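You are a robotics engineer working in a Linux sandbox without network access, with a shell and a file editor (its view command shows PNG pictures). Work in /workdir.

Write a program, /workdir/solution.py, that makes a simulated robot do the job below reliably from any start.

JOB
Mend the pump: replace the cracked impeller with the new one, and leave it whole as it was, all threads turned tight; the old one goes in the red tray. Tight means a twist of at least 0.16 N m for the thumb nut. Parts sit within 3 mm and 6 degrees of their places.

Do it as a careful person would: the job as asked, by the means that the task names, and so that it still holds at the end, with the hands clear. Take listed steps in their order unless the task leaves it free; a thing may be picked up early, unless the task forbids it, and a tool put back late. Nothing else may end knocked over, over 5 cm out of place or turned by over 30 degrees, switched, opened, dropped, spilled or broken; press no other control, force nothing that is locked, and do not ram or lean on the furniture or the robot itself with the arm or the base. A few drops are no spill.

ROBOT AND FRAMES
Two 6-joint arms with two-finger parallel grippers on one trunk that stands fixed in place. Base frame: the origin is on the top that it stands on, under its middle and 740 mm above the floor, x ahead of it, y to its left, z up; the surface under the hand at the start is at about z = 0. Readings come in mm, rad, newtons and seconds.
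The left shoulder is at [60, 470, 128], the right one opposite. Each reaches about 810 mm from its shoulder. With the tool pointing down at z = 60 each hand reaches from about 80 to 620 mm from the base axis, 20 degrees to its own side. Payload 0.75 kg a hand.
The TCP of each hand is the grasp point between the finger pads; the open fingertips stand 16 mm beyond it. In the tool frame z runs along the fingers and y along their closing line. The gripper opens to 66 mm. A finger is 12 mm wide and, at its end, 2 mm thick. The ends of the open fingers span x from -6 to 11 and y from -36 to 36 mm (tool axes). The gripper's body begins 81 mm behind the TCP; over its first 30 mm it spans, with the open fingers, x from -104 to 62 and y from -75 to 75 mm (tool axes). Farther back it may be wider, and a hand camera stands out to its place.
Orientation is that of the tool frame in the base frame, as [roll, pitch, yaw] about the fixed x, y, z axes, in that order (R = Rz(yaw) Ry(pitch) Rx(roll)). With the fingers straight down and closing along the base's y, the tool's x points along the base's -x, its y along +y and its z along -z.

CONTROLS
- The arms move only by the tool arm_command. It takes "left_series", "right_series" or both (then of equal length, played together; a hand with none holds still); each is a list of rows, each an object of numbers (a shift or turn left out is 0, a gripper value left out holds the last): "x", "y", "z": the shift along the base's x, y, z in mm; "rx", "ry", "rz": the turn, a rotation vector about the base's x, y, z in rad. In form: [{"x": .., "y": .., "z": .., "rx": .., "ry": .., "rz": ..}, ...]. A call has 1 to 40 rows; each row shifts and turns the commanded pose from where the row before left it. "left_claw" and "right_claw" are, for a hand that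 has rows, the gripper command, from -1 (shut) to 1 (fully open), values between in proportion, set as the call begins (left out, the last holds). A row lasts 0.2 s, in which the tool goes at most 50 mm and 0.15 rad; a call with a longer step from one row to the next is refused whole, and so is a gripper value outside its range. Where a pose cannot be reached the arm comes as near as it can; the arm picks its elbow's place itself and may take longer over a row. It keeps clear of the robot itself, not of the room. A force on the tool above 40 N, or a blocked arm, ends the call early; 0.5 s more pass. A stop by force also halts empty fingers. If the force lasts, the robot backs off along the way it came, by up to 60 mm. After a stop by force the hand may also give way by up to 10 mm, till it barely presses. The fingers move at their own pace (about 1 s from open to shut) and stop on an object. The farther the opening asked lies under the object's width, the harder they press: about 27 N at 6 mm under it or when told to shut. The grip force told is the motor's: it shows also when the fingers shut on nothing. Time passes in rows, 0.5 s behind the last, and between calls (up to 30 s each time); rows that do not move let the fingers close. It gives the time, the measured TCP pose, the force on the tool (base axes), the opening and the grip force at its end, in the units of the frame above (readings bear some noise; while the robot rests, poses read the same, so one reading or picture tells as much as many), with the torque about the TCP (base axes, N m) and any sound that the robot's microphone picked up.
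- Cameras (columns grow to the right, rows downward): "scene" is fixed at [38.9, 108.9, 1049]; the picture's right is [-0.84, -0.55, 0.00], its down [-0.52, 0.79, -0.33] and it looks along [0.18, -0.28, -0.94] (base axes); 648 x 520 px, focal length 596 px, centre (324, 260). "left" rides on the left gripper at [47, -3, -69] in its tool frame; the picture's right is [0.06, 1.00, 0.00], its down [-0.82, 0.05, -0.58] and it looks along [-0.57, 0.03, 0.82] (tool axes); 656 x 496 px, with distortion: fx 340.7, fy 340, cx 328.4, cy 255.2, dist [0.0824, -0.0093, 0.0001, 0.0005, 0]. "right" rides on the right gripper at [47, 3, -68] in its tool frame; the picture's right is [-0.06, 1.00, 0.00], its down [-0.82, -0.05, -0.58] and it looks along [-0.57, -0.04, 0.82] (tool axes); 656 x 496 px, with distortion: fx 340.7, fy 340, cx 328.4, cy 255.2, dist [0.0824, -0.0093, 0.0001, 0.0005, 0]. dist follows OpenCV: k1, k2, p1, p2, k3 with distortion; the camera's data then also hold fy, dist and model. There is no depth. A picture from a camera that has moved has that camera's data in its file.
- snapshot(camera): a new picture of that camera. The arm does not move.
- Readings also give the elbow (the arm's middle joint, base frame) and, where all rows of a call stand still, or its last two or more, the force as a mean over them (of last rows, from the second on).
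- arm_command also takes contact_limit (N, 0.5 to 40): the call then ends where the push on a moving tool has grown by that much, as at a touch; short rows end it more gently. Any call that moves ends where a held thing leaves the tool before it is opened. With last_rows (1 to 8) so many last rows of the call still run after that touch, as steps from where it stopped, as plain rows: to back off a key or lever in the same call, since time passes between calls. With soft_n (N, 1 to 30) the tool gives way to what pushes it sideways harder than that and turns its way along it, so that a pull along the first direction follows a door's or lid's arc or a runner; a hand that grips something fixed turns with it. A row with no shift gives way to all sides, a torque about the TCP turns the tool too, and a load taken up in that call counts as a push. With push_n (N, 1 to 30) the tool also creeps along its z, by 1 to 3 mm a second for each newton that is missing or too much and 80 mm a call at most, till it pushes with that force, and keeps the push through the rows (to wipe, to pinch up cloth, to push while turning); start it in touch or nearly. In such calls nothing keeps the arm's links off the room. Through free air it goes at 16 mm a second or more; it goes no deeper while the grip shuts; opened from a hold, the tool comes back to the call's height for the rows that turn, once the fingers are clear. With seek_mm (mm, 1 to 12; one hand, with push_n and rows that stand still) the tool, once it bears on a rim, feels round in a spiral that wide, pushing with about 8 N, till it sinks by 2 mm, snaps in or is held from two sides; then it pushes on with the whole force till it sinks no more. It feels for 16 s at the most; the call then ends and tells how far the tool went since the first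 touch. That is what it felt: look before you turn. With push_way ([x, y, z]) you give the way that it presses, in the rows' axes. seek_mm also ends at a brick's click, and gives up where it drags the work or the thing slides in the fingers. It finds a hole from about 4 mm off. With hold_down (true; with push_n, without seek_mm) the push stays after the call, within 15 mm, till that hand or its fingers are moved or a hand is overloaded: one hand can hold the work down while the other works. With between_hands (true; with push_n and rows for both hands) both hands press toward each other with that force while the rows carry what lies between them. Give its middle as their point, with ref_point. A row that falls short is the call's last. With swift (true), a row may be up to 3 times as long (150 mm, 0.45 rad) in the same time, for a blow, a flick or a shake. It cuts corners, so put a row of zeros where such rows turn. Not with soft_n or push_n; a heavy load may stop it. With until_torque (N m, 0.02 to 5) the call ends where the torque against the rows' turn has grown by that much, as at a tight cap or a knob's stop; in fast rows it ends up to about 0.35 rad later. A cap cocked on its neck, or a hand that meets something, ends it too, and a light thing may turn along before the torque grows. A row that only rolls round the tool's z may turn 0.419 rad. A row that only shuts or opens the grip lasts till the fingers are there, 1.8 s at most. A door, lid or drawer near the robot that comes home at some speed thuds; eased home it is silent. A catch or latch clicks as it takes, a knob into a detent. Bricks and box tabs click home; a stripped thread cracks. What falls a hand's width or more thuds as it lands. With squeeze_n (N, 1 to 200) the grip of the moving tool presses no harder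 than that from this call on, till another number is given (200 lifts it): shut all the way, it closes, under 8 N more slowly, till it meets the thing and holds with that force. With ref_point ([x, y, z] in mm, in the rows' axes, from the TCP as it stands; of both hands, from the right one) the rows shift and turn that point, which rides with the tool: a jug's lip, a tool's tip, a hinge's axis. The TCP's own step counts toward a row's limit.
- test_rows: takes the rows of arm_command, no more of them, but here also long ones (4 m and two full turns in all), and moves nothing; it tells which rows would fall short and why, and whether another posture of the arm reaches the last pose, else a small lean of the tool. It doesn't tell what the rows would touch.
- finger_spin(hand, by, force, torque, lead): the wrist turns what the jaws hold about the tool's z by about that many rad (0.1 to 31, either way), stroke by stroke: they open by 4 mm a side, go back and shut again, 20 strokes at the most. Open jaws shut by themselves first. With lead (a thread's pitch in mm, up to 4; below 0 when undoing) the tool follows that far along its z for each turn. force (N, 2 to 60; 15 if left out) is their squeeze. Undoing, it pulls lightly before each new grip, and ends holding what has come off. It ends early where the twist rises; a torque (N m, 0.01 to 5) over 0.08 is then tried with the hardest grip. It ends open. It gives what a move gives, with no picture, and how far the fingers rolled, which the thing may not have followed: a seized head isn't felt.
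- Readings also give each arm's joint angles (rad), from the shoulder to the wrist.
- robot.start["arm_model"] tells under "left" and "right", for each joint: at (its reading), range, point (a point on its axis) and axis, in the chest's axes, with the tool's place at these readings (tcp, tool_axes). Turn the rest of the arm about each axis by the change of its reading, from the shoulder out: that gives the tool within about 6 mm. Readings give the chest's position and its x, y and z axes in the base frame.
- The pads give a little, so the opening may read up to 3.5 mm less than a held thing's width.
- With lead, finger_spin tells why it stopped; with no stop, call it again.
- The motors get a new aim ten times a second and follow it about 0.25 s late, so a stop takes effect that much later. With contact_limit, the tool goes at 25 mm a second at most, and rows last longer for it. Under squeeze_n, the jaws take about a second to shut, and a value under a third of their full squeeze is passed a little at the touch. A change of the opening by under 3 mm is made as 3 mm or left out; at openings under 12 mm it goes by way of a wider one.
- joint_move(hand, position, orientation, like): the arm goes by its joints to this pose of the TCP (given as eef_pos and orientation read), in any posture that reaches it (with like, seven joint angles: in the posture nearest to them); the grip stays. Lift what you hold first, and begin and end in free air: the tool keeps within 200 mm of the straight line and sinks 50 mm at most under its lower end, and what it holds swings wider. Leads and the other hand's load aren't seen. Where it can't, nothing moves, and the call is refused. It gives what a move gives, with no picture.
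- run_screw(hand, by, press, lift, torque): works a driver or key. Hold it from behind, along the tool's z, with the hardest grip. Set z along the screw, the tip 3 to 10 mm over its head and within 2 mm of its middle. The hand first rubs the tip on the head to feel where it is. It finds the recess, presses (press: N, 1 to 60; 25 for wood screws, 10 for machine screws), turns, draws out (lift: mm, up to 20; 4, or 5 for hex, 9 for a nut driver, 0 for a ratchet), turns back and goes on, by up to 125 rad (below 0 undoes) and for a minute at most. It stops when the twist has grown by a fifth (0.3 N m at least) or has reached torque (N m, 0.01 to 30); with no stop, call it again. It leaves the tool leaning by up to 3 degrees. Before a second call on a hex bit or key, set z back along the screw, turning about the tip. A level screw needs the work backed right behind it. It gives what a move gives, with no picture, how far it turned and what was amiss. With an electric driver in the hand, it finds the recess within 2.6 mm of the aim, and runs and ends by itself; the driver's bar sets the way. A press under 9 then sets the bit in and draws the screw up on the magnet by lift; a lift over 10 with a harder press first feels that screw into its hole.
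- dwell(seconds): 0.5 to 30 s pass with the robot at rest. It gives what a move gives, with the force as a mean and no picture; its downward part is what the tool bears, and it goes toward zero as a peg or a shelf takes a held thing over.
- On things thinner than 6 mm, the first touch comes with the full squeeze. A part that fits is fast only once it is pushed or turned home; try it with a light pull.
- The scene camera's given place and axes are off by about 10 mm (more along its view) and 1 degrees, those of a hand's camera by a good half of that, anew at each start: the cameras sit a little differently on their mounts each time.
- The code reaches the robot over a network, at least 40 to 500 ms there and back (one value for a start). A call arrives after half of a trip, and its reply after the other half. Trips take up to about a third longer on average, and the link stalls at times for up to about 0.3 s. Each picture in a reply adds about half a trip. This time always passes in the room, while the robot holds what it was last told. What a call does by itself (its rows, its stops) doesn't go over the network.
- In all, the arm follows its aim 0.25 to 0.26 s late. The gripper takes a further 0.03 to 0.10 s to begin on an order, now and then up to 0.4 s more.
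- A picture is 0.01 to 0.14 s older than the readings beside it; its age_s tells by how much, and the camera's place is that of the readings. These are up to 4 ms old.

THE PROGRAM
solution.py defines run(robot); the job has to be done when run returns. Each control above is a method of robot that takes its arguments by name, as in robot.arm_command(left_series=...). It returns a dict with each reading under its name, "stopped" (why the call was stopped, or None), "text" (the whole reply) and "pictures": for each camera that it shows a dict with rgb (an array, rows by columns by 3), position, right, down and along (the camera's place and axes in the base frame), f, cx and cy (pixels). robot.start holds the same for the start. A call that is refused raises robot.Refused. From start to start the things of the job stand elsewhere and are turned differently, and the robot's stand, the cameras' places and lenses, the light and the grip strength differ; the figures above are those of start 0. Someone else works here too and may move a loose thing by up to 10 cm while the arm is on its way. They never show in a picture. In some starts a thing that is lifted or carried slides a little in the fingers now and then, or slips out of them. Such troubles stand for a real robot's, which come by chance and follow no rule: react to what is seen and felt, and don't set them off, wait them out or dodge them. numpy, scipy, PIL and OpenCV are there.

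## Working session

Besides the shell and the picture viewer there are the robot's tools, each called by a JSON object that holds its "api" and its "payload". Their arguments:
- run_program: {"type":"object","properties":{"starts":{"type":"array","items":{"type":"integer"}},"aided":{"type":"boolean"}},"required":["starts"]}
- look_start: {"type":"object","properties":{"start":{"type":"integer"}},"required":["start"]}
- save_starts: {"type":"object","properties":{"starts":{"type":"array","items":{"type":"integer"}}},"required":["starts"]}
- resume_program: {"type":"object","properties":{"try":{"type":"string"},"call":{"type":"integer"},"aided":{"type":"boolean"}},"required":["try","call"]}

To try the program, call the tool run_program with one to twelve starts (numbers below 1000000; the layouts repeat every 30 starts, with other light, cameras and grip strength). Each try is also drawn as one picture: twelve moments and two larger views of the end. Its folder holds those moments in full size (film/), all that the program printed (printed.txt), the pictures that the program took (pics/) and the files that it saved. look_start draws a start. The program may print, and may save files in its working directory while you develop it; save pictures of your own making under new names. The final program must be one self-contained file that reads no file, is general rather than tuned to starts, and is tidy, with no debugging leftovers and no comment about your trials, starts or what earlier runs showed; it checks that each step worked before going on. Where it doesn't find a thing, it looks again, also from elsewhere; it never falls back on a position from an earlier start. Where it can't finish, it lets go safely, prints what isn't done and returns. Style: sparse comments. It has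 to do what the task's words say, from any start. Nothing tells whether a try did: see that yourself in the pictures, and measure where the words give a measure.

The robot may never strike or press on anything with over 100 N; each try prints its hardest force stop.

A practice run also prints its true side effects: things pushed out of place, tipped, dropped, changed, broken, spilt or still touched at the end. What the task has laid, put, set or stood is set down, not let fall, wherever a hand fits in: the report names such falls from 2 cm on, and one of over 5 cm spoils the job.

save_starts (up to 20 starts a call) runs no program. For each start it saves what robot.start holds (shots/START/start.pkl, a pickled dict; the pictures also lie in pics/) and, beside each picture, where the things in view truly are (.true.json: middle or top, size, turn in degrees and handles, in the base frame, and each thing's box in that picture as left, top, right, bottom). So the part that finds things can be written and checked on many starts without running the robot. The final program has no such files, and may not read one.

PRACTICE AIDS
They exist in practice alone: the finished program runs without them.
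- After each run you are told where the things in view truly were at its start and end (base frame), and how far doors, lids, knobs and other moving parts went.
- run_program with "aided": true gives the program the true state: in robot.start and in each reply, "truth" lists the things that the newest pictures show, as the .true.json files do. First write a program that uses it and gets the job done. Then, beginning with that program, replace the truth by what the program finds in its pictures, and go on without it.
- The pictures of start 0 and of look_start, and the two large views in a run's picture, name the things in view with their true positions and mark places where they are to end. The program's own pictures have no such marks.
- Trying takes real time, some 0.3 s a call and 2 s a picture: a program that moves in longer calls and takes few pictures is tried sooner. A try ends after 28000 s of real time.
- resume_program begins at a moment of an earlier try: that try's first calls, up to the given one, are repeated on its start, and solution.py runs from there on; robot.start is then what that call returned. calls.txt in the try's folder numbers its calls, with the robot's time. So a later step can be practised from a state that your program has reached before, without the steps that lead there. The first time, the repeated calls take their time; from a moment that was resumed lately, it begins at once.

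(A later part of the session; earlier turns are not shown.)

```bash
cd /workdir/dev; cat src/d_job.py
```

```text
# ---------------------------------------------------------------- the job

STILL = 1e-3
HOVER = 7.
TIGHT = .3
NUT_STIFFNESS = .55
TRIES = 6
PULLING_LEAN, HOLDING_LEAN, TIPPING_LEAN = .55, 1.08, .78
LOOKOUTS = [(140, 240), (290, 240), (290, 100), (140, 100), (130, 380), (290, 380)]


def best_cell(score):
    if score.max() == -np.inf:
        raise Trouble('there is no room on the table')
    return pose([*GRID[np.unravel_index(score.argmax(), score.shape)], 0])


class Part:
    """A part of the pump. While fitted it stands rise mm over its seat; while loose it is at T.

    tumbles: for each tilt at which it may lie after a fall, where along its axis it is gripped then.
    flanks: the turns about that axis at which it lies.
    """

    def __init__(self, name, shape, colour, seat, pin, grip, width, tumbles, flanks=(0.,)):
        self.name, self.shape, self.colour, self.seat = name, shape, colour, pose(seat)
        self.entry, self.grip, self.width = pin - seat[2], grip, width
        self.corners = np.concatenate([solid.corners for solid in shape])
        self.height, self.radius = self.corners[:, 2].max(), np.hypot(*self.corners[:, :2].T).max()
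        self.middle = UP * self.height / 2
        self.pinches, self.flanks, self.stances = {0.: grip - PAD[2], **tumbles}, flanks, [0.]
        self.share, self.plumb = .1 if shape is COVER else .3, shape is COVER or shape is NUT
        self.fitted, self.rise, self.T, self.floor = True, 0., None, 0.

    def stance(self):
        return min(self.pinches, key=lambda tipped: abs(tipped - tilt(self.T)))

    def resting(self, T, tipped, flank, turned=0.):
        """Its pose on its floor, with its middle where T has it."""
        R = rz(yaw(T) + turned - flank) @ turn([0, tipped, 0]) @ rz(flank)
        p = apply(T, self.middle) - R @ self.middle
        return pose([*p[:2], self.floor - (self.corners @ R[2]).min()], R)


class Job:
    def __init__(self, robot):
        self.robot, self.sounds = robot, []
        self.arms = [Arm(robot, side, self.sounds) for side in ('left', 'right')]
        self.nuts = [Part('thumb nut', NUT, 'black', [x, 0, 78], STUD_TOP, 33, 25.3,
                          {1.26: 25, 1.57: 25, np.pi: 7}) for x in (-STUD_X, STUD_X)]
        self.cover = Part('cover', COVER, 'blue', [0, 0, 72], STUD_TOP, 57, 20.9, {1.8: 48}, (1.2, 1.94))
        self.cap = Part('shaft cap', CAP, 'green', [0, 0, 89], SHAFT_TOP, 22, 13.6, {1.57: 6.6, np.pi: 3})
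        self.old, self.new = (Part(name, IMPELLER, colour, [0, 0, 57.5], SHAFT_TOP, 34, 12.8, {2.08: 4})
                              for name, colour in (('cracked impeller', 'brown'), ('new impeller', 'blue')))
        self.new.fitted, self.new.floor = False, TRAY_FLOOR
        self.parts = [*self.nuts, self.cover, self.cap, self.old, self.new]
        self.todo = [('take off', part) for part in (*self.nuts, self.cover, self.cap)] + [('discard', self.old)]
        self.todo += [('fit', part) for part in (self.new, self.cap, self.cover, *self.nuts)]
        self.pump = self.tray = self.missing = self.stuck = None
        self.free = np.zeros(GRID.shape[:2])
        self.feet = (far(pose()) < 60) | (np.minimum(*(far(pose(arm.shoulder)) for arm in self.arms)) < 130)
        self.scene_shift, self.epoch = np.zeros(3), 0

    # ---- looking

    def assembly(self, without=None):
        shape = list(PUMP)
        for part in [*self.nuts, self.cover] if self.cover.fitted else self.parts:
            if part is self.missing and part is not without:
                shape += blank(moved(part.shape, part.seat))
            elif part.fitted and part is not without:
                shape += moved(part.shape, raised(part.seat, part.rise))
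        return shape

    def loose(self, but):
        return [part for part in self.parts if part is not but and not part.fitted and part.T is not None]

    def top(self):
        return max(solid.corners[:, 2].max() for solid in self.assembly())

    def place(self, part):
        return self.pump @ raised(part.seat, part.rise) if part.fitted else part.T

    def scene(self):
        for arm in self.arms:
            arm.rest()
        picture = Picture(self.robot.snapshot(camera='scene')['pictures']['scene'])
        picture.pose = pose(self.scene_shift) @ picture.pose
        return picture

    def chart(self, picture, weight):
        seen, table = picture.plan('table')
        self.free = np.clip(self.free + weight * np.where(table, 1, -1. * seen), -2, 2)

    def bench(self):
        """Where a part may stand: near the robot or on the open table, but not on the leaflet, which depicts parts."""
        free = cv2.morphologyEx(np.uint8(self.free >= 0), cv2.MORPH_OPEN, disc(14))
        _, labels = cv2.connectedComponents(free)
        table = labels == np.bincount(labels[free > 0], self.free[free > 0], 1).argmax()
        table = cv2.erode(cv2.dilate(np.uint8(table), disc(50)), disc(28)) > 0
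        return (abs(GRID[..., 0] - 170) < np.where(table, 260, 150)) & ~self.feet

    def spot_pump(self, picture, places, radius):
        shape = self.assembly()
        for place in places:
            guesses = [pose([*place[:2], 0], rz(a)) for a in np.radians(np.arange(0, 360, 12))]
            guesses = picture.seek(shape, guesses, radius, 8, level=True)
            score, T = picture.best(shape, guesses, (10, 10, 10, .03, .03, .15), pose(UP * 60))
            if score > .35:
                score, T = picture.best(shape, [T, T @ pose(R=rz(np.pi))], (10, 10, 20, .04, .04, .15), pose(UP * 60))
            if score > .6 and abs(T[2, 3]) < 50 and tilt(T) < .2:
                return T

    def view(self, arm, p, height, roll=0.):
        """Take the hand camera to where it has a good view of p on the table."""
        T = arm.facing([*p[:2], height], roll) @ pose([.2 * height, 0, 0])
        T = pose(unit(T[:3, 3] * [1, 1, 0]) * max(140 - np.hypot(*T[:2, 3]), 0)) @ T
        arm.travel(arm.within_reach(T), min(height, self.cruise(arm)), **({} if arm.part else arm.jaws(66)))

    def find_pump(self, arm, anew=False):
        """Look for the pump from high up, first where it is thought to be."""
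        known = [] if self.pump is None else [self.pump[:3, 3]]
        for place in known + [(200, 0), (170, 140), (170, -140), (320, 0)]:
            self.view(arm, place, 250)
            picture = arm.picture()
            if anew:
                arm.calibrate(picture)
            around = picture.ground([(u, v) for v in (130, 270) for u in (330, 170, 490)], 60)
            T = self.spot_pump(picture, [place, *around], 110)
            if T is not None:
                if not anew and abs(gap(T, self.pump)[5]) > np.pi / 2:
                    T = T @ pose(R=rz(np.pi))
                self.epoch += 1
                self.pump = T
                return self.look(arm, picture=picture)
        raise Trouble('the pump is not to be seen')

    def survey(self):
        """Chart the table, and bring the cameras and both arms to agree on where the pump is."""
        scene = self.scene()
        spotted = self.pump = self.spot_pump(scene, [(210, 10), (210, 150), (210, -150)], 130)
        known = None
        for arm in sorted(self.arms, key=lambda a: a.distance(spotted[:3, 3]) if spotted is not None else 0):
            self.clear_for(arm)
            pictures = [self.find_pump(arm, anew=True)]
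            for roll in (1.2, -1.2):
                self.view(arm, self.pump[:3, 3], 180, roll)
                picture = arm.picture()
                arm.calibrate(picture)
                pictures.append(self.look(arm, picture=picture))
            if any(T is not None and apart(T, self.pump) > most for T, most in ((known, 45), (spotted, 70))):
                raise Trouble('the pump has moved')
            if known is None:
                known = self.pump
            else:
                arm.shift = arm.shift + (known - self.pump)[:3, 3] * [1, 1, 0]
                self.pump = pose(arm.shift) @ self.pump
            for picture in pictures:
                picture.pose = arm.at(picture.joints) @ arm.camera
                self.chart(picture, .6)
        if spotted is not None:
            self.scene_shift = (known - spotted)[:3, 3]
            scene.pose = pose(self.scene_shift) @ scene.pose
        self.chart(scene, 1)
        self.tray = scene.tray()
        self.new.T = next(iter(self.match(scene, self.new, self.candidates(scene, self.new), 12)), None)

    def look(self, arm, focus=None, picture=None, also=()):
        """Measure the pump, and any part in the hand, with the hand camera."""
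        picture = picture or arm.picture()
        if arm.part:
            self.check_hold(arm, picture)
        shape, pivot = self.assembly(arm.part), pose(UP * 80) if focus is None else raised(focus.seat, 15)
        for radius, turns, count in ((40, [0], 2), (200, np.arange(-.6, .61, .15), 6)):
            guesses = picture.seek(shape, [self.pump @ pose(R=rz(a)) for a in turns], radius, count, level=count > 2)
            guesses = [self.pump, *also, *guesses]
            score, T = picture.best(shape, guesses, (6, 6, 6, .04, .04, .1), pivot, (12, 8, 5, 3, 3))
            if score > (.35 if abs(gap(T @ pivot, self.pump @ pivot) / [4, 4, 4, .05, .05, .08]).max() < 1 else .5):
                break
        else:
            raise Trouble('the pump is not where it was')
        seen = inv(arm.at()) @ T
        slack = 1 if arm.squeeze > 5 else 2
        if len(arm.sights) < 3 or score > .5 and abs(T[2, 3]) < 5 * slack and tilt(T) < .04 * slack:
            arm.learn(self.epoch, T)
        self.pump = arm.at() @ seen
        arm.place(picture)
        if focus and tilt(self.pump) < .07:
            level = upright(self.pump @ pivot) @ inv(pivot)
            agrees, T = picture.fit(shape, level, (3, 3, 1, STILL, STILL, .05), pivot, (6, 4, 3))
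            if agrees > score - .1:
                self.pump = T
        return picture

    def measure(self, picture, part, rises):
        """How high a part stands over its seat, or None if it is not on the pump."""
        guesses = [self.pump @ raised(part.seat, rise) for rise in rises]
        rest = blank(moved(self.assembly(part), inv(raised(part.seat, np.mean(rises)))))
        fits = [picture.fit(part.shape + rest, T, (.6, .6, 3, .003, .003, .01), pose(), (8, 4, 3)) for T in guesses]
        score, T = max(fits, key=lambda fit: fit[0] + picture.share(part.colour, part.shape, fit[1]))
        if score > .45 and picture.share(part.colour, part.shape, T) > part.share:
            return (inv(self.pump @ part.seat) @ T)[2, 3]
        if score > .3 and picture.share(part.colour, part.shape, guesses[0]) > .6:
            return rises[0]

    def check_hold(self, arm, picture):
        """Measure how the held part sits between the fingers, and whether it has slid there."""
        part, tool = arm.part, arm.at()
        if abs(arm.opening - part.width) > 4:
            raise Trouble(f'the {part.name} is not in the fingers')
        picture.screen = moved(fingers(arm.opening, 64.), inv(arm.camera))
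        pivot, sway = inv(arm.grasp) @ pose(PAD), .01 if part is self.cap else .02
        score, T = picture.fit(part.shape, tool @ arm.grasp, (.7, .7, 1, .01, sway, .03), pivot, (6, 4, 3))
        if score < .72:
            slides = [tool @ arm.grasp @ pivot @ pose([x, 0, z], turn([0, a, 0])) @ inv(pivot)
                      for x in (-4, 0, 4) for z in (-4, 0, 4, 8) for a in (-.2, 0, .2)]
            other = picture.best(part.shape, slides, (1.5, .7, 1.5, .01, 2 * sway, .03), pivot, (8, 5, 3, 3))
            if other[0] > max(score + .12, .55):
                score, T = other
                arm.grasp = inv(tool) @ T
        if score > .45:
            arm.hold = inv(tool) @ T
        arm.place(picture)

    def match(self, picture, part, places, radius):
        """Poses near these at which the picture shows the part, the best first."""
        fits, others = [], [other.T @ pose(other.middle) for other in self.loose(part)]
        ways = [(tipped, flank) for tipped in part.stances for flank in (part.flanks if tipped else [0.])]
        for place, (tipped, flank) in itertools.product(places, ways):
            turns, count, spread = [0], 2, (6, 6, 2.5, .008, .008, STILL)
            if 0 < tipped < np.pi:
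                turns, count, spread = np.arange(0, 6.2, .2), 4, (6, 6, 4, .05, .05, .2)
            elif part is self.cover:
                turns, spread = np.arange(-1.5, 1.6, .15), (6, 6, 2.5, .008, .008, .1)
            guesses = [part.resting(place, tipped, flank, angle) for angle in turns]
            guesses = picture.seek(part.shape, guesses, radius, count, level=True)
            for guess in [part.resting(place, tipped, flank), *guesses]:
                score, T = picture.fit(part.shape, guess, spread, inv(guess) @ pose(apply(guess, part.middle)))
                score += min(picture.share(part.colour, part.shape, T) / (6 * part.share), .55)
                taken = covers(self.feet, T) or any(apart(T @ pose(part.middle), other) < 20 for other in others)
                shown = picture.sees(apply(inv(picture.pose) @ T, part.corners)).mean()
                if score > (.93 if tipped == part.stances[0] else 1.05) and shown > .7 and not taken:
                    fits.append((score, T))
        return [T for _, T in sorted(fits, key=lambda fit: -fit[0])]

    def orient_cap(self, picture, T):
        """The cap's ends differ only by the bore: go by the end in view, or else by how it lay before."""
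        cap = self.cap
        facing = unit(apply(inv(T), picture.pose[:3, 3]) - cap.middle)[2]
        middle, rim = (picture.brightness(apply(T, np.c_[ring(r), np.full(32, cap.height * (facing > 0))]))
                       for r in (1., 5.4))
        right = (middle < rim - .2) == (facing < 0) if abs(facing) > .3 else T[:3, 2] @ cap.T[:3, 2] > 0
        return T if right else T @ pose(2 * cap.middle, DOWN)

    def candidates(self, picture, part):
        """Where patches of the part's colour are, the likeliest first."""
        area = part.radius * max(part.radius, part.height / 2)
        places = picture.blobs(part.colour, part.floor + part.height / 3, .6 * part.share * area, 8 * area)
        last = part.T if part.T is not None else pose([150, 0, 0])
        places, bench = [pose([*p[:2], part.floor], rz(yaw(last))) for p in places], self.bench()
        places = [T for T in places if apart(T, self.pump) > 45 and covers(bench, T)]
        return sorted(places, key=lambda T: apart(T, last) / 1000 - picture.share(part.colour, part.shape, T))[:6]

    def locate(self, arm, part):
        """Measure a loose part with the hand camera; returns the picture if it shows the part."""
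        picture = arm.picture()
        picture.block(self.assembly()[1:], self.pump)
        found = self.match(picture, part, [part.T], 60) or self.match(picture, part, self.candidates(picture, part), 40)
        if found:
            part.T = self.orient_cap(picture, found[0]) if part is self.cap and any(part.stances) else found[0]
< truncated lines 273-599 >
...     raise Trouble(f'the {part.name} does not go on')

    def press(self, arm, force, most):
        for _ in range(most):
            if arm.push > force:
                return
            arm.dip(np.clip((force + 1 - arm.push) / 1.6, 2, 5))

    def holds(self, arm):
        """A light pull tells whether the cap holds."""
        height = arm.at()[2, 3]
        arm.relax()
        for _ in range(6):
            arm.dip(-1.5)
            if arm.push < -5 or arm.at()[2, 3] > height + 3.5:
                break
        fast = arm.push < -5
        self.press(arm, 7, 8)
        return fast

    def push_home(self, arm, part):
        if self.held_rise(arm) > 6:
            arm.move(raised(arm.at(), -self.held_rise(arm)), 25, free=False)
        self.press(arm, 15 if part is self.cap else 7, 8)
        if part is self.cap and self.sounds[-1:] != ['snap']:
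            self.press(arm, 26, 10)
            if self.sounds[-1:] != ['snap'] and not self.holds(arm):
                raise Trouble('the cap does not click on')
        part.rise = self.held_rise(arm)
        if part.rise > 4 and part is not self.cap:
            self.lift(arm, part)
            raise Trouble(f'the {part.name} sticks')
        part.rise = 0.
        self.release(arm)
        arm.move(raised(arm.at(), 25), 45)
        rise = self.measure(self.look(arm, part), part, [0, 3, 6, 9])
        if rise is None or rise > (5.5 if part is self.new else 3):
            raise Trouble(f'the {part.name} is not on its seat')

    # ---- fallen parts

    def obstacle(self, part):
        """The way from a loose part to the pump or the trunk, if that is too near for an upright hand."""
        for T, least in ((self.pump, 0 if part is self.cover else 112), (pose(), 120)):
            if not part.fitted and apart(part.T, T) < least:
                return unit((T - part.T)[:3, 3] * [1, 1, 0])
        return np.zeros(3)

    def cramped(self, part):
        return self.obstacle(part).any()

    def tipping_spot(self, arm, part):
        """A place with room for the hand to lean to either side."""
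        room, sideways = np.float32(self.room(part)), unit(GRID - arm.shoulder[:2]) @ [[0, 1], [-1, 0]]
        cells = [(GRID + d * sideways - GRID[0, 0])[..., ::-1] / CELL for d in (-110, -55, 0, 55, 110)]
        score = np.min([Picture.sample(room, cell) for cell in cells], 0).clip(max=60) - .04 * far(part.T)
        score += .4 * np.min([far(self.pump)] + [far(other.T) for other in self.loose(part)], 0).clip(max=180)
        score[(abs(far(pose(arm.shoulder)) - 385) > 85) | (room < 30) | ~self.bench()] = -np.inf
        return best_cell(score)

    def slanted(self, arm, part, way, lean):
        """Tool axes that lean that way and close across the part's axis, with the camera's side low if it can be."""
        z = np.sin(lean) * unit(way * [1, 1, 0]) - np.cos(lean) * UP
        y = unit(np.cross(part.T[:3, 2], z))
        R = np.column_stack([np.cross(y, z), y, z])
        return min(R, R @ rz(np.pi), key=lambda R: abs(arm.roll_of(pose(part.T[:3, 3], R))) + 2 * R[2, 0])

    def shift(self, arm, part, grasp, drop):
        """Take a part with the tool's axes as grasp; put it down with the pads over drop, and the axes as that."""
        def goal(back):
            return pose(apply(part.T, UP * part.pinches[part.stance()]) + 2.5 * UP, grasp) @ pose(-PAD - UP * back)

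        axis, part.stances = part.T[:3, 2], [part.stance()]
        arm.travel(goal(100 if self.cramped(part) else 60), self.cruise(arm), **arm.jaws(2 * part.radius + 12))
        for back in (25, 0):
            expected = goal(back)
            self.sight(arm, part)
            if part.T[:3, 2] @ axis < 0:
                return
            if apart(goal(back), expected) > 15:
                raise Trouble(f'the {part.name} is not where it was')
            arm.move(goal(back), 25, contact_limit=14)
            arm.settle(goal(back), side=1.5, tries=3)
        arm.relax()
        hold, drop = inv(arm.at()) @ part.T, drop @ pose(-PAD)
        drop = raised(drop, -apply(drop @ hold, part.corners)[:, 2].min())
        arm.ik(drop, arm.q)
        arm.open_to(0)
        if arm.opening < 10:
            raise Trouble(f'the fingers missed the {part.name}')
        arm.travel(raised(drop, 40), 70 if apart(drop, arm.at()) < 60 else self.top() + 50)
        self.lower(arm, drop)
        part.T, part.floor = arm.at() @ hold, 0.
        arm.relax()
        arm.open_to(arm.opening + 14)
        arm.move(arm.at() @ pose(-50 * UP), 40)

    def inspect(self, arm, part):
        """Measure a stray part from close by, or else from other sides."""
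        for height, roll in ((85, 0.), (130, 0.), (130, .8), (130, -.8)):
            self.view(arm, part.T[:3, 3], max(height, self.cruise(arm) * self.cramped(part)), roll)
            if self.locate(arm, part):
                return
        raise Trouble(f'the {part.name} is not where it was')

    def stand_up(self, part):
        """Bring a stray part to where there is room. A fallen one is laid across the arm's way, then tipped up."""
        wrist, seat, spot = part.T[:3, 3] - 110 * self.obstacle(part), (self.pump @ part.seat)[:3, 3], None
        arm = min(self.arms, key=lambda arm: arm.distance(seat) + 10 * max(arm.distance(wrist) - 550, 0))
        self.clear_for(arm)
        for _ in range(8):
            part.stances = list(part.pinches)
            self.inspect(arm, part)
            p, axis, tipped = part.T[:3, 3], part.T[:3, 2], tilt(part.T)
            if tipped < .3 and not self.cramped(part):
                part.stances = [0.]
                return
            outward = unit((p - arm.shoulder) * [1, 1, 0])
            way = unit(-axis * [1, 1, 0]) if .3 < tipped < 2.8 else np.cross(UP, outward)
            askew = np.arctan(way @ outward / np.cross(way, outward)[2])
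            if spot is not None and apart(part.T, spot) < 50 and abs(askew) < .5:
                grasp = self.slanted(arm, part, way, TIPPING_LEAN)
                drop = pose(spot[:3, 3], turn(np.cross(UP, way) * min(tipped, 1.4)) @ grasp)
            else:
                way, lean = (self.obstacle(part), .45) if self.cramped(part) else (outward, .1)
                grasp, spot = self.slanted(arm, part, way, lean), self.tipping_spot(arm, part)
                drop = pose(spot[:3, 3], rz(arm.heading(spot[:3, 3]) - arm.heading(p) - askew) @ grasp)
            self.shift(arm, part, grasp, drop)
        raise Trouble(f'the {part.name} does not stand up')

    # ---- threads

    def sweep(self, arm, nut):
        """The range of roll for strokes; next to the trunk the hand's long side must not face it."""
        p = self.place(nut)[:3, 3]
        if np.hypot(*(p - arm.shift)[:2]) > 130:
            return -ROLL_LIMIT, ROLL_LIMIT
        inward = wrap(np.arctan2(-p[1], -p[0]) - arm.heading(p) - arm.offset[ROLL])
        return (inward + .7, ROLL_LIMIT) if inward < 0 else (-ROLL_LIMIT, inward - .7)

    def regrip(self, arm, nut, roll):
        arm.roll_to(roll, wait=2, **arm.jaws(nut.width + 10))
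        self.epoch += 1
        self.sight(arm, nut)
        goal = self.grip_pose(arm, nut, arm.roll_of(arm.at()))
        miss = arm.error(goal)
        if np.linalg.norm(miss[:3]) > 8:
            raise Trouble('the pump has moved under the hand')
        if np.hypot(*miss[:2]) > 1.5 or abs(miss[2]) > 2.5 or abs(miss[3:5]).max() > .04:
            arm.settle(goal, side=1., spin=.5)
            arm.relax()

    def stroke(self, arm, nut, to, **options):
        start = arm.q[ROLL]
        arm.roll_to(to, **options)
        if abs(arm.opening - nut.width) > 3:
            raise Trouble('the fingers lost the thumb nut')
        nut.rise = np.clip(nut.rise + (arm.q[ROLL] - start) / (2 * np.pi) * PITCH, 0, THREAD)

    def bear_down(self, arm, force=11):
        """Hold the pump to the table through the gripped nut, so that it does not turn along."""
        arm.open_to(0)
        self.press(arm, force, 4)

    def comes_off(self, arm, nut):
        """Lift the gripped nut a little and look whether the pump stays behind."""
        gripped = arm.at()
        arm.move(raised(gripped, 6), 20, free=False)
        picture = arm.picture()
        picture.block(nut.shape, arm.at() @ inv(gripped) @ self.place(nut))
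        rise = self.measure(self.look(arm, nut, picture), nut, THREAD + np.array([6, 3, 0]))
        if rise is not None and rise > THREAD + 1.2:
            nut.rise = rise
            return True
        arm.move(gripped, 20, free=False)
        arm.relax()
        return False

    def unscrew(self, arm, nut):
        low, high = self.sweep(arm, nut)
        self.approach(arm, nut, low + arm.offset[ROLL])
        for strokes in range(int(100 / (high - low))):
            if not strokes or nut.rise >= THREAD:  # it may be tight, or bind on the start of the thread
                self.bear_down(arm)
                self.stroke(arm, nut, low + 1., pace=.12)
                arm.relax()
            if nut.rise < THREAD:
                self.stroke(arm, nut, high, wait=2, **arm.jaws(nut.width - 7))
            if nut.rise >= THREAD and self.comes_off(arm, nut):
                return self.claim(arm, nut)
            self.regrip(arm, nut, low)
        raise Trouble('the thumb nut does not come off')

    def tighten(self, arm, nut, low):
        """Turn on by short steps, feeling the twist; tells whether the nut got tight before the stroke's end."""
        self.bear_down(arm)
        while arm.aim[ROLL] > low + .1:
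            step = .4 if arm.twist < .1 else np.clip((TIGHT + .03 - arm.twist) / NUT_STIFFNESS, .08, .25)
            self.stroke(arm, nut, max(arm.aim[ROLL] - step, low), pace=.2)
            if arm.twist > TIGHT:
                return True
            self.press(arm, 7, 2)
        arm.relax()
        return False

    def screw(self, arm, nut):
        """Run a nut down its stud and tighten it."""
        low, high = self.sweep(arm, nut)
        for _ in range(int(110 / (high - low))):
            self.regrip(arm, nut, high)
            easy = (nut.rise - .45) / PITCH * 2 * np.pi
            if easy > .5:
                self.bear_down(arm, 7)
                self.stroke(arm, nut, max(high - easy, low))
                arm.relax()
            if easy < high - low - 2 and self.tighten(arm, nut, low):
                nut.rise = 0.
                return print(f'Thumb nut tightened with {arm.twist:.2f} N m.')
        raise Trouble('the thumb nut does not get tight')

    # ---- steps

    def arm_for(self, action, part):
        for arm in self.arms:
            if arm.part is part:
                return arm
        if action == 'discard':
            self.find_tray(self.arms)
        if not part.fitted and part.T is None:
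            self.search(part)
        ends = [self.place(part), self.tray if action == 'discard' else self.pump @ part.seat]
        return min(self.arms, key=lambda arm: max(arm.distance(T[:3, 3]) for T in ends))

    def take_off(self, arm, part):
        self.take(arm, part)
        self.park(arm)

    def discard(self, arm, part):
        self.take(arm, part)
        self.find_tray([arm])
        self.carry(arm, self.tray, 45)
        self.set_down(arm, raised(self.tray, TRAY_FLOOR))

    def fit(self, arm, part):
        if not part.fitted:
            self.take(arm, part)
            if part.plumb and self.seat_lean(arm, part) > self.seat_lean(self.other(arm), part) + .03:
                self.park(arm, self.other(arm))
                arm.rest()
                return self.fit(self.other(arm), part)
            self.insert(arm, part)
        elif part in self.nuts:
            self.approach(arm, part, self.sweep(arm, part)[1] + arm.offset[ROLL])
        else:
            self.reach_for(arm, part)
        if part not in self.nuts:
            return self.push_home(arm, part)
        if arm.part:
            self.press(arm, 6, 4)
            arm.part, part.rise = None, THREAD
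            self.stroke(arm, part, self.sweep(arm, part)[0])
            arm.relax()
        self.screw(arm, part)
        arm.relax()
        arm.open_to(part.width + 10)
        arm.move(raised(arm.at(), 35), 45)
        rise = self.measure(self.look(arm, part), part, [0, 2, 4])
        if rise is None or rise > 1.5:
            part.rise = rise or 0.
            raise Trouble('the thumb nut is not down on the cover')

    def back_off(self, arm):
        """Get clear, keeping hold of a loose part only."""
        part = arm.part
        if part and (part.fitted or abs(arm.opening - part.width) > 4):
            arm.part, part.T = None, arm.at() @ arm.hold
        arm.relax()
        if not arm.part and arm.squeeze > 5:
            arm.open_to(max(arm.opening + 10, 24))
        arm.move(arm.within_reach(raised(arm.at(), max(self.cruise(arm) - arm.at()[2, 3], 10))), 50, free=False)
        if arm.adrift:
            arm.jump(arm.q)

    def recover(self, part):
        """After a trouble: get clear, then find the pump and the part anew."""
        busy = [arm for arm in self.arms if not arm.resting]
        for arm in busy:
            self.back_off(arm)
        self.missing = None if any(arm.part for arm in self.arms) else part
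        self.find_pump((busy or self.arms)[0])
        if self.missing:
            self.check_seat(part)
            if not part.fitted:
                part.stances = list(part.pinches)
                self.search(part)
                self.stand_up(part)

    def persist(self, task, attempt):
        for again in range(TRIES):
            try:
                return attempt(again)
            except (Trouble, self.robot.Refused) as trouble:
                print(f'Trouble: {trouble}.')
        raise Trouble(f'could not {task}')

    def perform(self, action, part):
        def attempt(again):
            if again:
                self.recover(part)
            arm = self.arm_for(action, part)
            self.clear_for(arm)
            getattr(self, action.replace(' ', '_'))(arm, part)

        self.persist(f'{action} the {part.name}', attempt)

    def work(self):
        self.persist('find the pump', lambda again: self.survey())
        while self.todo:
            self.perform(*self.todo[0])
            del self.todo[0]

    def withdraw(self):
        """Put down whatever is held and take the hands away."""
        for arm in self.arms:
            if self.todo and self.pump is not None and not arm.resting:
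                with suppress(Trouble, self.robot.Refused):
                    self.back_off(arm)
                    if arm.part:
                        self.park(arm)
            with suppress(Trouble, self.robot.Refused):
                arm.rest()


def run(robot):
    job = Job(robot)
    try:
        job.work()
    except (Trouble, robot.Refused) as trouble:
        print(f'Stopped: {trouble}. Not done:', ', '.join(f'{action} the {part.name}' for action, part in job.todo))
    job.withdraw()
```

```bash
cd /workdir/dev; cat sh.sh; ls ../runs | tail -5; cd /workdir; . dev/sh.sh; show 064_start163 45 130
```

```text
show () 
{ 
    awk -v a=$2 -v b=$3 '$1>=a && $1<=b' runs/$1/log.txt | cut -c1-${4:-150};
    echo
}
061_start166
061_start167
062_start163
063_start163
064_start163
 46   97    roll 2.80 at 2.79 twist -0.03 push -0.5 op 25.4
 47  101    roll -2.80 at -2.79 twist 0.02 push -0.7 op 35.4
 48  101    look l sc 0.77 [157.    8.9   0.2] yaw -112.1 tilt 0.1 tcp [176.4  57.  115.4] drain_p[168,13,49]/-112/0
 48  101    measure thumb nut sc 0.77 4.56 believed 4.44 thumb_n[182,63,98]/47/0 thumb_n[144,-34,93]/-112/0
 49  106    roll 2.80 at 2.79 twist -0.06 push 1.7 op 25.3
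 50  107    move [177.   57.1 122.1] err [ 0.  -0.2  2.1 -0.3  0.  -0.5] push -8.9
 51  107    look l sc 0.87 [157.5  11.8   2.1] yaw -112.3 tilt 1.7 tcp [176.9  56.5 119.8] drain_p[168,15,51]/-112/2
 51  107    measure thumb nut sc 0.87 5.56 believed 5.30 thumb_n[182,63,103]/7/2 thumb_n[144,-33,94]/-112/2
 52  109    move [177.   57.1 116.1] err [-2.3 -0.8 -0.3  0.1  0.  -0.3] push 0.3
 54  114    roll -2.80 at -2.79 twist -0.04 push 0.3 op 35.3
 55  114    look l sc 0.80 [159.   10.7  -0.3] yaw -113.7 tilt 0.1 tcp [179.7  57.2 117.1] drain_p[170,15,49]/-113/0
 55  114    measure thumb nut sc 0.80 5.49 believed 5.30 thumb_n[186,65,99]/6/0 thumb_n[144,-31,93]/-113/0
 55  114   bear_down
 57  117    dip 5.0 z 117.3 push 8.0 op 25.4
 58  118    dip 2.5 z 117.3 push 11.1 op 25.4
 59  120    roll -1.80 at -1.81 twist -0.05 push 12.4 op 25.4
 61  123    move [181.4  58.1 123.5] err [ 0.2 -1.   2.8 -0.5 -0.   0.1] push -10.1
 62  123    look l sc 0.73 [160.2  12.7   1. ] yaw -114.2 tilt 1.5 tcp [180.7  58.8 120.6] drain_p[170,17,51]/-113/1
 62  123    measure thumb nut sc 0.73 6.39 believed 5.30 thumb_n[186,66,102]/62/1 thumb_n[144,-29,94]/-113/1
 63  124    move [181.4  58.1 117.5] err [-1.6 -0.5 -1.3  0.1  0.2 -0. ] push 1.1
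 65  127    roll -2.80 at -2.79 twist -0.06 push -0.7 op 35.4
 66  127    look l sc 0.76 [160.9  12.8  -0.3] yaw -114.5 tilt 0.2 tcp [183.6  57.7 119. ] drain_p[172,17,49]/-114/0
 66  127    measure thumb nut sc 0.76 5.62 believed 5.30 thumb_n[188,66,99]/61/0 thumb_n[146,-28,93]/-114/0
 67  129    settle 1 [-1.   2.5 -3.1  0.4  0.8 -0. ] -> [-0.2  0.3  0.5 -0.6  0.5 -4.9]
 68  130   bear_down
 70  133    dip 5.0 z 115.5 push 6.9 op 25.5
 71  133    dip 3.2 z 115.6 push 12.2 op 25.5
 72  136    roll -1.80 at -1.81 twist -0.07 push 12.2 op 25.5
 74  138    move [183.9  59.3 121.8] err [ 0.7 -1.5  2.7 -0.6 -0.1  0. ] push -9.8
 75  138    look l sc 0.72 [161.4  14.9   1. ] yaw -115.0 tilt 1.3 tcp [183.   60.4 118.9] drain_p[172,19,50]/-114/2
 75  138    measure thumb nut sc 0.72 6.36 believed 5.30 thumb_n[188,68,102]/111/1 thumb_n[146,-27,94]/-114/2
 76  140    move [183.9  59.3 115.8] err [-1.6 -0.8 -2.   0.1  0.  -0.2] push -1.2
 78  142    roll -2.80 at -2.79 twist -0.01 push -0.9 op 35.5
 79  142    look l sc 0.78 [162.9  15.1  -0.2] yaw -116.0 tilt 0.1 tcp [186.2  60.  117.9] drain_p[174,19,49]/-115/0
 79  142    measure thumb nut sc 0.78 5.67 believed 5.30 thumb_n[192,68,99]/112/0 thumb_n[147,-26,93]/-115/0
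 80  144    settle 1 [-0.4  1.7 -1.8 -0.5  0.7  0. ] -> [ 0.1  0.3 -0.1 -0.8  0.6 -2. ]
 81  145   bear_down
 83  148    dip 5.0 z 116.2 push 6.6 op 25.4
 84  148    dip 3.4 z 116.2 push 10.3 op 25.4
 85  149    dip 2.0 z 116.2 push 12.0 op 25.4
 86  151    roll -1.80 at -1.81 twist -0.07 push 16.6 op 25.4
 88  154    move [186.1  60.9 122.1] err [ 0.1 -0.7  2.2 -0.5 -0.1  0. ] push -9.7
 89  154    look l sc 0.77 [164.   16.5   1.1] yaw -116.3 tilt 1.5 tcp [185.7  61.1 119.7] drain_p[175,21,51]/-115/2
 89  154    measure thumb nut sc 0.77 6.6 believed 5.30 thumb_n[191,69,103]/167/2 thumb_n[147,-25,94]/-115/2
 89  154   lift
 90  156    move [185.7  61.1 133.6] err [ 0.3 -1.5  5.9 -0.9 -0.3 -0.1] push -10.8
 91  156    check_hold sc 0.75 hold [-0.9 -0.  33.1] tilt 1.1 op 25.4 thumb_n[191,71,111]/167/5 thumb_n[149,-24,96]/-114/5
 91  156    check_hold sc 0.75 hold [-0.9 -0.  33.1] tilt 1.1 op 25.4 thumb_n[191,71,111]/167/5 thumb_n[149,-24,96]/-114/5
 91  156    look l sc 0.78 [169.4  22.4   6.3] yaw -115.2 tilt 5.1 tcp [185.4  62.5 127.7] drain_p[178,25,56]/-114/5
 93  159    move [185.7  61.1 119.7] err [-4.5 -2.4 -1.1 -0.4  0.4 -0.3] push 5.8
 93  159   release
 95  162 ## Trouble: the thumb nut does not come off the pump.
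 95  162   recover
 95  162   back_off
 97  164    move [190.7  63.4 160.3] err [-0.7  1.   0.3  0.1  0.1  0.1] push -2.8
 97  164   find_pump
 98  168    travel [152.8  65.2 250. ] err [ 0.2  1.1 -1.6  0.4  0.1  0.2] push -2.2
 99  168    look l sc 0.86 [170.6  18.5  -0.3] yaw -115.3 tilt 0.6 tcp [152.6  64.  251.7] drain_p[181,25,49]/-114/0
 99  168   check_seat
100  171    travel [192.1  67.  165.4] err [ 1.   0.9 -0.4  0.1 -0.2  0.3] push 2.0
101  171    look l sc 0.80 [170.6  18.2  -0.5] yaw -115.0 tilt 0.1 tcp [191.6  64.7 165.9] drain_p[181,25,49]/-114/0
101  171    measure thumb nut sc 0.80 5.39 believed 6.60 thumb_n[197,75,99]/169/0 thumb_n[155,-20,93]/-114/0
101  171   unscrew
101  171   approach
102  174    travel [192.6  65.5 162. ] err [-0.6  1.4  2.8  0.2  0.  -0.3] push 1.0
103  174    look l sc 0.85 [169.8  18.8  -0.3] yaw -115.2 tilt 0.1 tcp [193.4  63.8 159.2] drain_p[181,25,49]/-114/0
103  174    measure thumb nut sc 0.85 5.76 believed 6.60 thumb_n[197,75,99]/169/0 thumb_n[155,-20,93]/-114/0
104  176    move [192.2  65.8 141.2] err [-0.8  1.  -0.3  0.1  0.4  0.1] push 1.7
105  178    move [192.2  65.8 117.2] err [ 0.1  0.7 -0.1  0.4  0.1  0.1] push 2.0
106  178    look l sc 0.75 [170.3  18.4  -0.5] yaw -115.6 tilt 0.1 tcp [192.2  65.2 117.3] drain_p[181,25,49]/-114/0
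106  178    measure thumb nut sc 0.75 6.12 believed 6.60 thumb_n[197,75,99]/169/0 thumb_n[155,-20,93]/-114/0
107  180   bear_down
109  182    dip 5.0 z 117.1 push 8.9 op 25.5
110  183    dip 2.0 z 117.1 push 12.0 op 25.5
111  186    roll -1.80 at -1.81 twist -0.05 push 11.5 op 25.5
113  188    move [192.6  65.2 123.3] err [ 0.3 -1.4  3.7 -0.5 -0.1  0. ] push -10.7
114  188    look l sc 0.74 [170.8  20.4   1.1] yaw -114.8 tilt 0.9 tcp [192.3  66.5 119.5] drain_p[181,27,50]/-114/1
114  188    measure thumb nut sc 0.74 6.16 believed 5.30 thumb_n[197,76,102]/-135/1 thumb_n[155,-19,94]/-114/1
115  190    move [192.6  65.2 117.3] err [-1.3 -1.3 -1.1 -0.  -0.  -0.1] push 1.8
117  192    roll -2.80 at -2.79 twist 0.00 push 0.0 op 35.5
118  192    look l sc 0.73 [172.   20.8  -0.3] yaw -115.0 tilt 0.1 tcp [194.2  66.5 118.7] drain_p[182,27,49]/-115/0
118  192    measure thumb nut sc 0.73 5.91 believed 5.30 thumb_n[199,77,99]/-135/0 thumb_n[156,-18,93]/-115/0
120  195    settle 2 [-0.   1.3 -2.7  0.   0.3  0.1] -> [ 0.3  0.7 -0.9 -0.4  0.2 -0.5]
121  196   bear_down
123  198    dip 5.0 z 116.8 push 7.5 op 25.4
124  199    dip 2.8 z 116.9 push 11.6 op 25.4
125  201    roll -1.80 at -1.81 twist -0.02 push 10.8 op 25.4
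127  204    move [194.5  66.7 122.9] err [-0.   0.5  1.2 -0.2 -0.1  0.1] push -3.5
128  204    look l sc 0.67 [171.6  19.4  -0.5] yaw -115.6 tilt 0.4 tcp [194.6  66.2 121.7] drain_p[182,27,49]/-115/0
128  204    measure thumb nut sc 0.67 11.14 believed 5.30 thumb_n[200,76,104]/-80/0 thumb_n[156,-18,93]/-115/0
128  204   lift
129  205    move [194.6  66.2 131.1] err [-0.6  1.4  0.6  0.3  0.1 -0.1] push -3.4
130  205    check_hold sc 0.67 hold [ 0.2  0.  33.4] tilt -0.1 op 25.4 thumb_n[200,74,113]/-80/0 thumb_n[156,-18,93]/-115/0
130  205    check_hold sc 0.67 hold [ 0.2  0.  33.4] tilt -0.1 op 25.4 thumb_n[200,74,113]/-80/0 thumb_n[156,-18,93]/-115/0
130  205    look l sc 0.76 [171.8  19.6  -1. ] yaw -115.6 tilt 0.0 tcp [195.2  64.9 130.5] drain_p[182,27,49]/-115/0
130  205   spot [240. 360.]
130  205   carry
```

```bash
cd /workdir/dev; sed -n 270,602p src/d_job.py
```

```text
        found = self.match(picture, part, [part.T], 60) or self.match(picture, part, self.candidates(picture, part), 40)
        if found:
            part.T = self.orient_cap(picture, found[0]) if part is self.cap and any(part.stances) else found[0]
            return picture

    def tour(self, places, arms, height=170):
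        """Take a hand camera to each of these places in turn and then all over the table."""
        stops = [(min(arms, key=lambda arm: arm.distance(p)), p) for p in places]
        for arm in sorted(arms, key=lambda arm: arm.resting):
            side = np.sign(arm.shoulder[1])
            stops += [(arm, np.array([x, side * y, 0])) for x, y in LOOKOUTS]
        for arm, p in stops:
            if arm.distance(p) < 620:
                self.clear_for(arm)
                self.view(arm, p, height)
                yield arm, p

    def search(self, part):
        """Look for a loose part where it was, then where the scene camera suggests, then all over."""
        def hints():
            if part.T is not None:
                yield [part.T[:3, 3]], 1
            scene = self.scene()
            scene.block(self.assembly()[1:], self.pump)
            yield [T[:3, 3] for T in self.candidates(scene, part)[:4]], None

        for places, most in hints():
            for arm, p in itertools.islice(self.tour(places, self.arms), most):
                part.T = pose([*p[:2], part.floor], np.eye(3) if part.T is None else part.T[:3, :3])
                if self.locate(arm, part):
                    return
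        raise Trouble(f'the {part.name} is not to be seen')

    def check_seat(self, part):
        """Look whether a part is on the pump."""
        seat = self.pump @ part.seat
        arm = min(self.arms, key=lambda arm: arm.distance(seat[:3, 3]))
        self.clear_for(arm)
        arm.travel(arm.within_reach(arm.facing(apply(seat, UP * (part.grip + 55)))), self.cruise(arm))
        rise = self.measure(self.look(arm, part), part, np.arange(0, part.entry, 3))
        if rise is not None and not (part.fitted and abs(rise - part.rise) < 1.6):
            part.rise = max(rise, 0)
        part.fitted, self.missing = rise is not None, None

    def find_tray(self, arms):
        for arm, _ in self.tour([] if self.tray is None else [self.tray[:3, 3]], arms):
            tray = arm.picture().tray(self.tray)
            if tray is not None:
                self.tray = tray
                return
        raise Trouble('the red tray is not to be seen')

    def room(self, part):
        """For each cell of the grid, how much bare table a part would have around it there."""
        free = cv2.morphologyEx(np.uint8(self.free > 0), cv2.MORPH_CLOSE, np.ones((3, 3), np.uint8))
        free = np.pad(free[1:-1, 1:-1], 1)
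        rooms = [cv2.distanceTransform(free, cv2.DIST_L2, 5) * CELL, far(self.pump) - 105, far(pose()) - 95,
                 GRID[..., 0] - 30] + [far(T) - 95 for T in (self.tray, self.new.T) if T is not None]
        room = np.minimum.reduce(rooms) - part.radius / 2
        for other in self.loose(part):
            room = np.minimum(room, far(other.T) - other.radius - part.radius)
        return room

    def free_spot(self, arms, part):
        """A bare place on the table with room for the hand, within reach of these arms."""
        room, reach = self.room(part), np.max([far(pose(arm.shoulder)) for arm in arms], 0)
        score = np.minimum(room, 55) - .06 * far(self.pump)
        score -= .15 * (np.maximum(GRID[..., 0] - 300, 0) + np.maximum(210 - far(pose()), 0))
        score[(reach < 200) | (reach > (550 if arms[1:] else 510)) | (room < 15)] = -np.inf
        return best_cell(score)

    # ---- handling

    def other(self, arm):
        return self.arms[arm is self.arms[0]]

    def clear_for(self, arm):
        self.other(arm).rest()

    def cruise(self, arm):
        return self.top() + 14 + (arm.part.grip if arm.part else 18)

    def grip_pose(self, arm, part, roll, lean=0.):
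        return arm.facing(apply(self.place(part), UP * part.grip) - PAD, roll, lean) @ pose(-PAD)

    def cover_roll(self, arm, T, near):
        """The roll at which the fingers close along the cover's length."""
        roll = arm.roll_of(T @ pose(R=DOWN)) + np.pi / 2
        return near + wrap(2 * (roll - near)) / 2

    def holding(self, arm, T, roll=None):
        """The tool pose that stands the held part upright at T; given a roll, turned as that needs."""
        tool = upright(T) @ inv(arm.hold)
        if roll is None:
            return tool
        return pose(T[:3, 3], rz(yaw(T) + roll - arm.roll_of(tool))) @ inv(arm.hold)

    def sight(self, arm, part):
        """Measure the part that the hand is about to grip."""
        if not part.fitted:
            picture = self.locate(arm, part)
            if not picture:
                raise Trouble(f'the {part.name} is not where it was')
            return picture
        picture = self.look(arm, part)
        rise = self.measure(picture, part, [part.rise])
        if rise is None:
            raise Trouble(f'the {part.name} is not on the pump')
        if abs(rise - part.rise) > (1.6 if part in self.nuts else 3):
            part.rise += .6 * (rise - part.rise)
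        return picture

    def roomy_roll(self, arm, picture, part):
        """The roll at which the fingers come down clear of whatever stands beside a round part."""
        points = [(x, side * (arm.opening / 2 + y), 16 - back) for back in (0, 8, 16, 24) for side in (-1, 1)
                  for x in np.linspace(-4 - .36 * back, 10 + .2 * back, 4) for y in np.linspace(0, 4 + .45 * back, 3)]
        costs = {}
        for roll in (0, .4, -.4, .8, -.8, 1.2, -1.2, 1.57, -1.57):
            blocked, unseen = picture.clutter(apply(self.grip_pose(arm, part, roll), points), moved(part.shape, part.T))
            costs[roll] = blocked + .15 * unseen + .05 * abs(roll)
            if roll == 0 and blocked < .03:
                break
        return min(costs, key=costs.get)

    def approach(self, arm, part, roll=0., lean=0.):
        """Bring the open fingers round a part."""
        def goal():
            turned = self.cover_roll(arm, self.place(part), roll) if part is self.cover else roll
            return self.grip_pose(arm, part, turned, lean)

        def above():
            return arm.within_reach(raised(goal(), 45 if part.fitted else 85 - part.grip / 2))

        def come(height):
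            if self.cramped(part):
                raise Trouble(f'there is no room for the hand at the {part.name}')
            arm.travel(above(), height, **arm.jaws(part.width + 13))

        come(self.cruise(arm))
        for _ in range(3):
            picture = self.sight(arm, part)
            if not (part.fitted or part is self.cover or lean > .04 or roll):
                roll = self.roomy_roll(arm, picture, part)
            miss = arm.error(above())
            if np.hypot(*miss[:2]) < 12 and abs(miss[5]) < .3:
                break
            come(self.cruise(arm) if np.hypot(*miss[:2]) > 30 else 0)
        arm.move(raised(goal(), 24))
        arm.settle(raised(goal(), 24), side=2.5, height=5, tries=2)
        arm.move(goal(), 25, contact_limit=14)
        for _ in range(3):
            self.sight(arm, part)
            miss = arm.error(goal())
            if np.hypot(*miss[:2]) > 7:
                break
            arm.settle(goal(), side=1., lean=.02)
            if np.linalg.norm(miss[:3]) < 4:
                return arm.relax()
        raise Trouble(f'the hand does not get round the {part.name}')

    def grip(self, arm, part):
        if part is self.cap and part.fitted:
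            arm.dip(-1)  # a hand that already strains upward cannot push the cap deeper as it shuts
        arm.open_to(0)
        self.epoch += part.fitted
        if abs(arm.opening - part.width) > 3:
            raise Trouble(f'the fingers missed the {part.name}')
        self.claim(arm, part)

    def claim(self, arm, part):
        hold = inv(arm.at()) @ upright(self.place(part))
        hold[:3, :3] = swing(hold[:3, 2], unit(hold[:3, 2] * [1, 0, 1])) @ hold[:3, :3]
        hold[1, 3] = 0
        arm.part, arm.hold, arm.grasp = part, hold, hold

    def lift(self, arm, part):
        """Draw the gripped part straight up and make sure that it came, and nothing else."""
        gripped, pump, part.T = arm.at(), self.pump, self.place(part)
        if not part.fitted:
            arm.move(raised(gripped, 25), 35)
            return self.check_hold(arm, arm.picture())
        if part is self.cap:
            arm.dip(-18, pace=50)
        else:
            arm.move(raised(gripped, max(part.entry + HOVER - part.rise, 0)), 35, free=False)
        for pulls in range(7 if self.stuck is part else 3):
            if pulls:
                arm.dip(-7)
            self.epoch += 1
            picture = arm.picture()
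            self.check_hold(arm, picture)
            try:
                self.look(arm, part, picture, also=[arm.at() @ inv(gripped) @ pump])
            except Trouble:
                if part is self.cap and self.sounds[-1:] != ['pop']:
                    break
                part.fitted = False
                raise
            if self.held_rise(arm) > part.entry + 1:
                part.fitted = False
                return
            if self.pump[2, 3] > pump[2, 3] + 5 or tilt(self.pump) > tilt(pump) + .07:
                break
        self.pump, self.stuck = pump, part
        arm.relax()
        arm.move(gripped, 20, free=False)
        self.release(arm)
        raise Trouble(f'the {part.name} does not come off the pump')

    def seat_lean(self, arm, part):
        """How far the hand has to lean to hold a part over its seat."""
        return arm.lean_for(arm.facing(apply(self.pump @ part.seat, UP * (part.entry + HOVER + part.grip))))[0]

    def reach_for(self, arm, part):
        """Grip a part in a way that suits its place on the pump."""
        roll, lean = 0., 0. if part.plumb else self.seat_lean(arm, part)
        if part is self.cover and not part.fitted:
            turned = yaw(part.T) - arm.heading(part.T[:3, 3]) - yaw(self.pump) + arm.heading(self.pump[:3, 3])
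            roll = wrap(self.cover_roll(arm, self.pump, 0.) + turned)
            roll -= np.pi * np.sign(roll) * (abs(roll) > 2.4)
        self.approach(arm, part, roll, lean)
        self.grip(arm, part)

    def hold_down(self, arm):
        """Press the pump to the table with one finger, laid on its rim next to the stud."""
        self.clear_for(arm)
        self.find_pump(arm)
        frame, away = pose(self.pump[:3, 3], rz(arm.heading(self.pump[:3, 3]))), np.sign(arm.shoulder[1])
        stud = away * min((apply(inv(frame) @ self.pump, nut.seat[:3, 3]) for nut in self.nuts), key=lambda p: p[0])[1]
        aside = np.clip(stud - 9 if stud > -10 else stud + 29, -15, 15)
        p = apply(frame, [-np.sqrt(22 ** 2 - aside ** 2) - 10, away * (aside + 34), 87])
        T = arm.facing(p, 0., HOLDING_LEAN)
        arm.travel(raised(T, 30), 170, **arm.jaws(66))
        arm.move(raised(T, 6))
        arm.dip(8)
        self.press(arm, 26, 14)

    def pull_cap(self, arm):
        """Pull the cap off while the other hand holds the pump down."""
        helper = self.other(arm)
        try:
            self.hold_down(helper)
            self.approach(arm, self.cap, 0., PULLING_LEAN)
            self.grip(arm, self.cap)
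            self.lift(arm, self.cap)
        finally:
            helper.relax()
            helper.move(helper.at() @ pose([-8, 0, -70]), free=False)
            helper.rest()

    def take(self, arm, part):
        if part is self.cap is self.stuck and part.fitted:
            self.pull_cap(arm)
        elif arm.part is not part:
            (self.unscrew if part.fitted and part in self.nuts else self.reach_for)(arm, part)
            self.lift(arm, part)

    def release(self, arm):
        part, arm.part = arm.part, None
        part.T = arm.at() @ arm.hold
        arm.relax()
        arm.open_to(part.width + 13)

    def carry(self, arm, spot, height):
        """Bring the held part over a spot; returns the picture that shows it still in the hand."""
        roll = np.clip(arm.q[ROLL], -1.6, 1.6) if arm.part is self.cover else 0.
        arm.travel(arm.within_reach(self.holding(arm, raised(spot, height), roll)), self.cruise(arm))
        picture = arm.picture()
        self.check_hold(arm, picture)
        return picture

    def lower(self, arm, T):
        """Go down to T, and on until the held part bears on the ground."""
        arm.move(raised(T, 8))
        touch = arm.push + 3.5
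        arm.move(raised(T, -1), 25, free=False)
        self.press(arm, touch, 4)

    def set_down(self, arm, spot):
        part = arm.part
        self.lower(arm, self.holding(arm, spot, arm.roll_of(arm.at())))
        self.release(arm)
        part.floor = spot[2, 3]
        arm.move(raised(arm.at(), 35))
        if not self.locate(arm, part):
            raise Trouble(f'the {part.name} does not stand where it was put')

    def park(self, arm, *takers):
        for _ in range(4):
            spot = self.free_spot([arm, *takers], arm.part)
            self.chart(self.carry(arm, spot, 70), 2)
            if self.room(arm.part).flat[far(spot).argmin()] > 12:
                return self.set_down(arm, spot)
        raise Trouble(f'there is no room for the {arm.part.name}')

    def held_rise(self, arm):
        return (inv(self.pump @ arm.part.seat) @ arm.at() @ arm.hold)[2, 3]

    def insert(self, arm, part):
        """Start the held part on its shaft or studs."""
        entry = part.entry

        def goal(rise, aside=(0, 0, 0)):
            T = pose(arm.at()[:3, :3] @ aside) @ self.pump @ raised(part.seat, rise)
            return self.holding(arm, T, None if part is self.cover else 0.)

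        arm.travel(arm.within_reach(goal(entry + 25)), self.cruise(arm))
        for aside in ((0, 0, 0), (0, 0, 0), (1.5, 0, 0), (-1.5, 0, 0), (0, 1.3, 0), (0, -1.3, 0)):
            for _ in range(4):
                self.look(arm, part)
                poised, tip = arm.poised(goal(entry, aside), HOVER), arm.hold[:3, 3]
                miss = arm.error(poised, tip)
                if np.hypot(*miss[:2]) < .9 and abs(miss[2]) < 3.5 and abs(miss[3:5]).max() < .025:
                    break
                if np.linalg.norm(miss[:3]) > 8:
                    arm.move(poised, 45)
                arm.settle(poised, tip, side=.7, height=3, lean=.02, spin=.01 if part is self.cover else .1)
            self.epoch += 1
            touch = max(arm.push, 0) + 7
            arm.dip(self.held_rise(arm) - entry + 2)
            for _ in range(8):
                if self.held_rise(arm) < entry - 5 or arm.push > touch:
                    break
                arm.dip(3)
            self.look(arm, part)
            if self.held_rise(arm) < entry - 4:
                part.fitted, part.rise = True, self.held_rise(arm)
                return
            arm.move(goal(entry + HOVER + 3), 35, free=False)
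        raise Trouble(f'the {part.name} does not go on')

    def press(self, arm, force, most):
        for _ in range(most):
```

```bash
cd /workdir/dev; grep -n "THREAD" src/a_geometry.py src/b_vision.py src/c_arm.py; python build.py clean; cp ../solution.py solution_065.py; rm -rf src_065; cp -r src src_065; awk 'length>120' ../solution.py | wc -l; wc ../solution.py; python -m pyflakes ../solution.py 2>&1 | head
```

```text
src/a_geometry.py:163:THREAD = 6.2
0
 1702  9803 80650 ../solution.py
python3.13: No module named pyflakes
```

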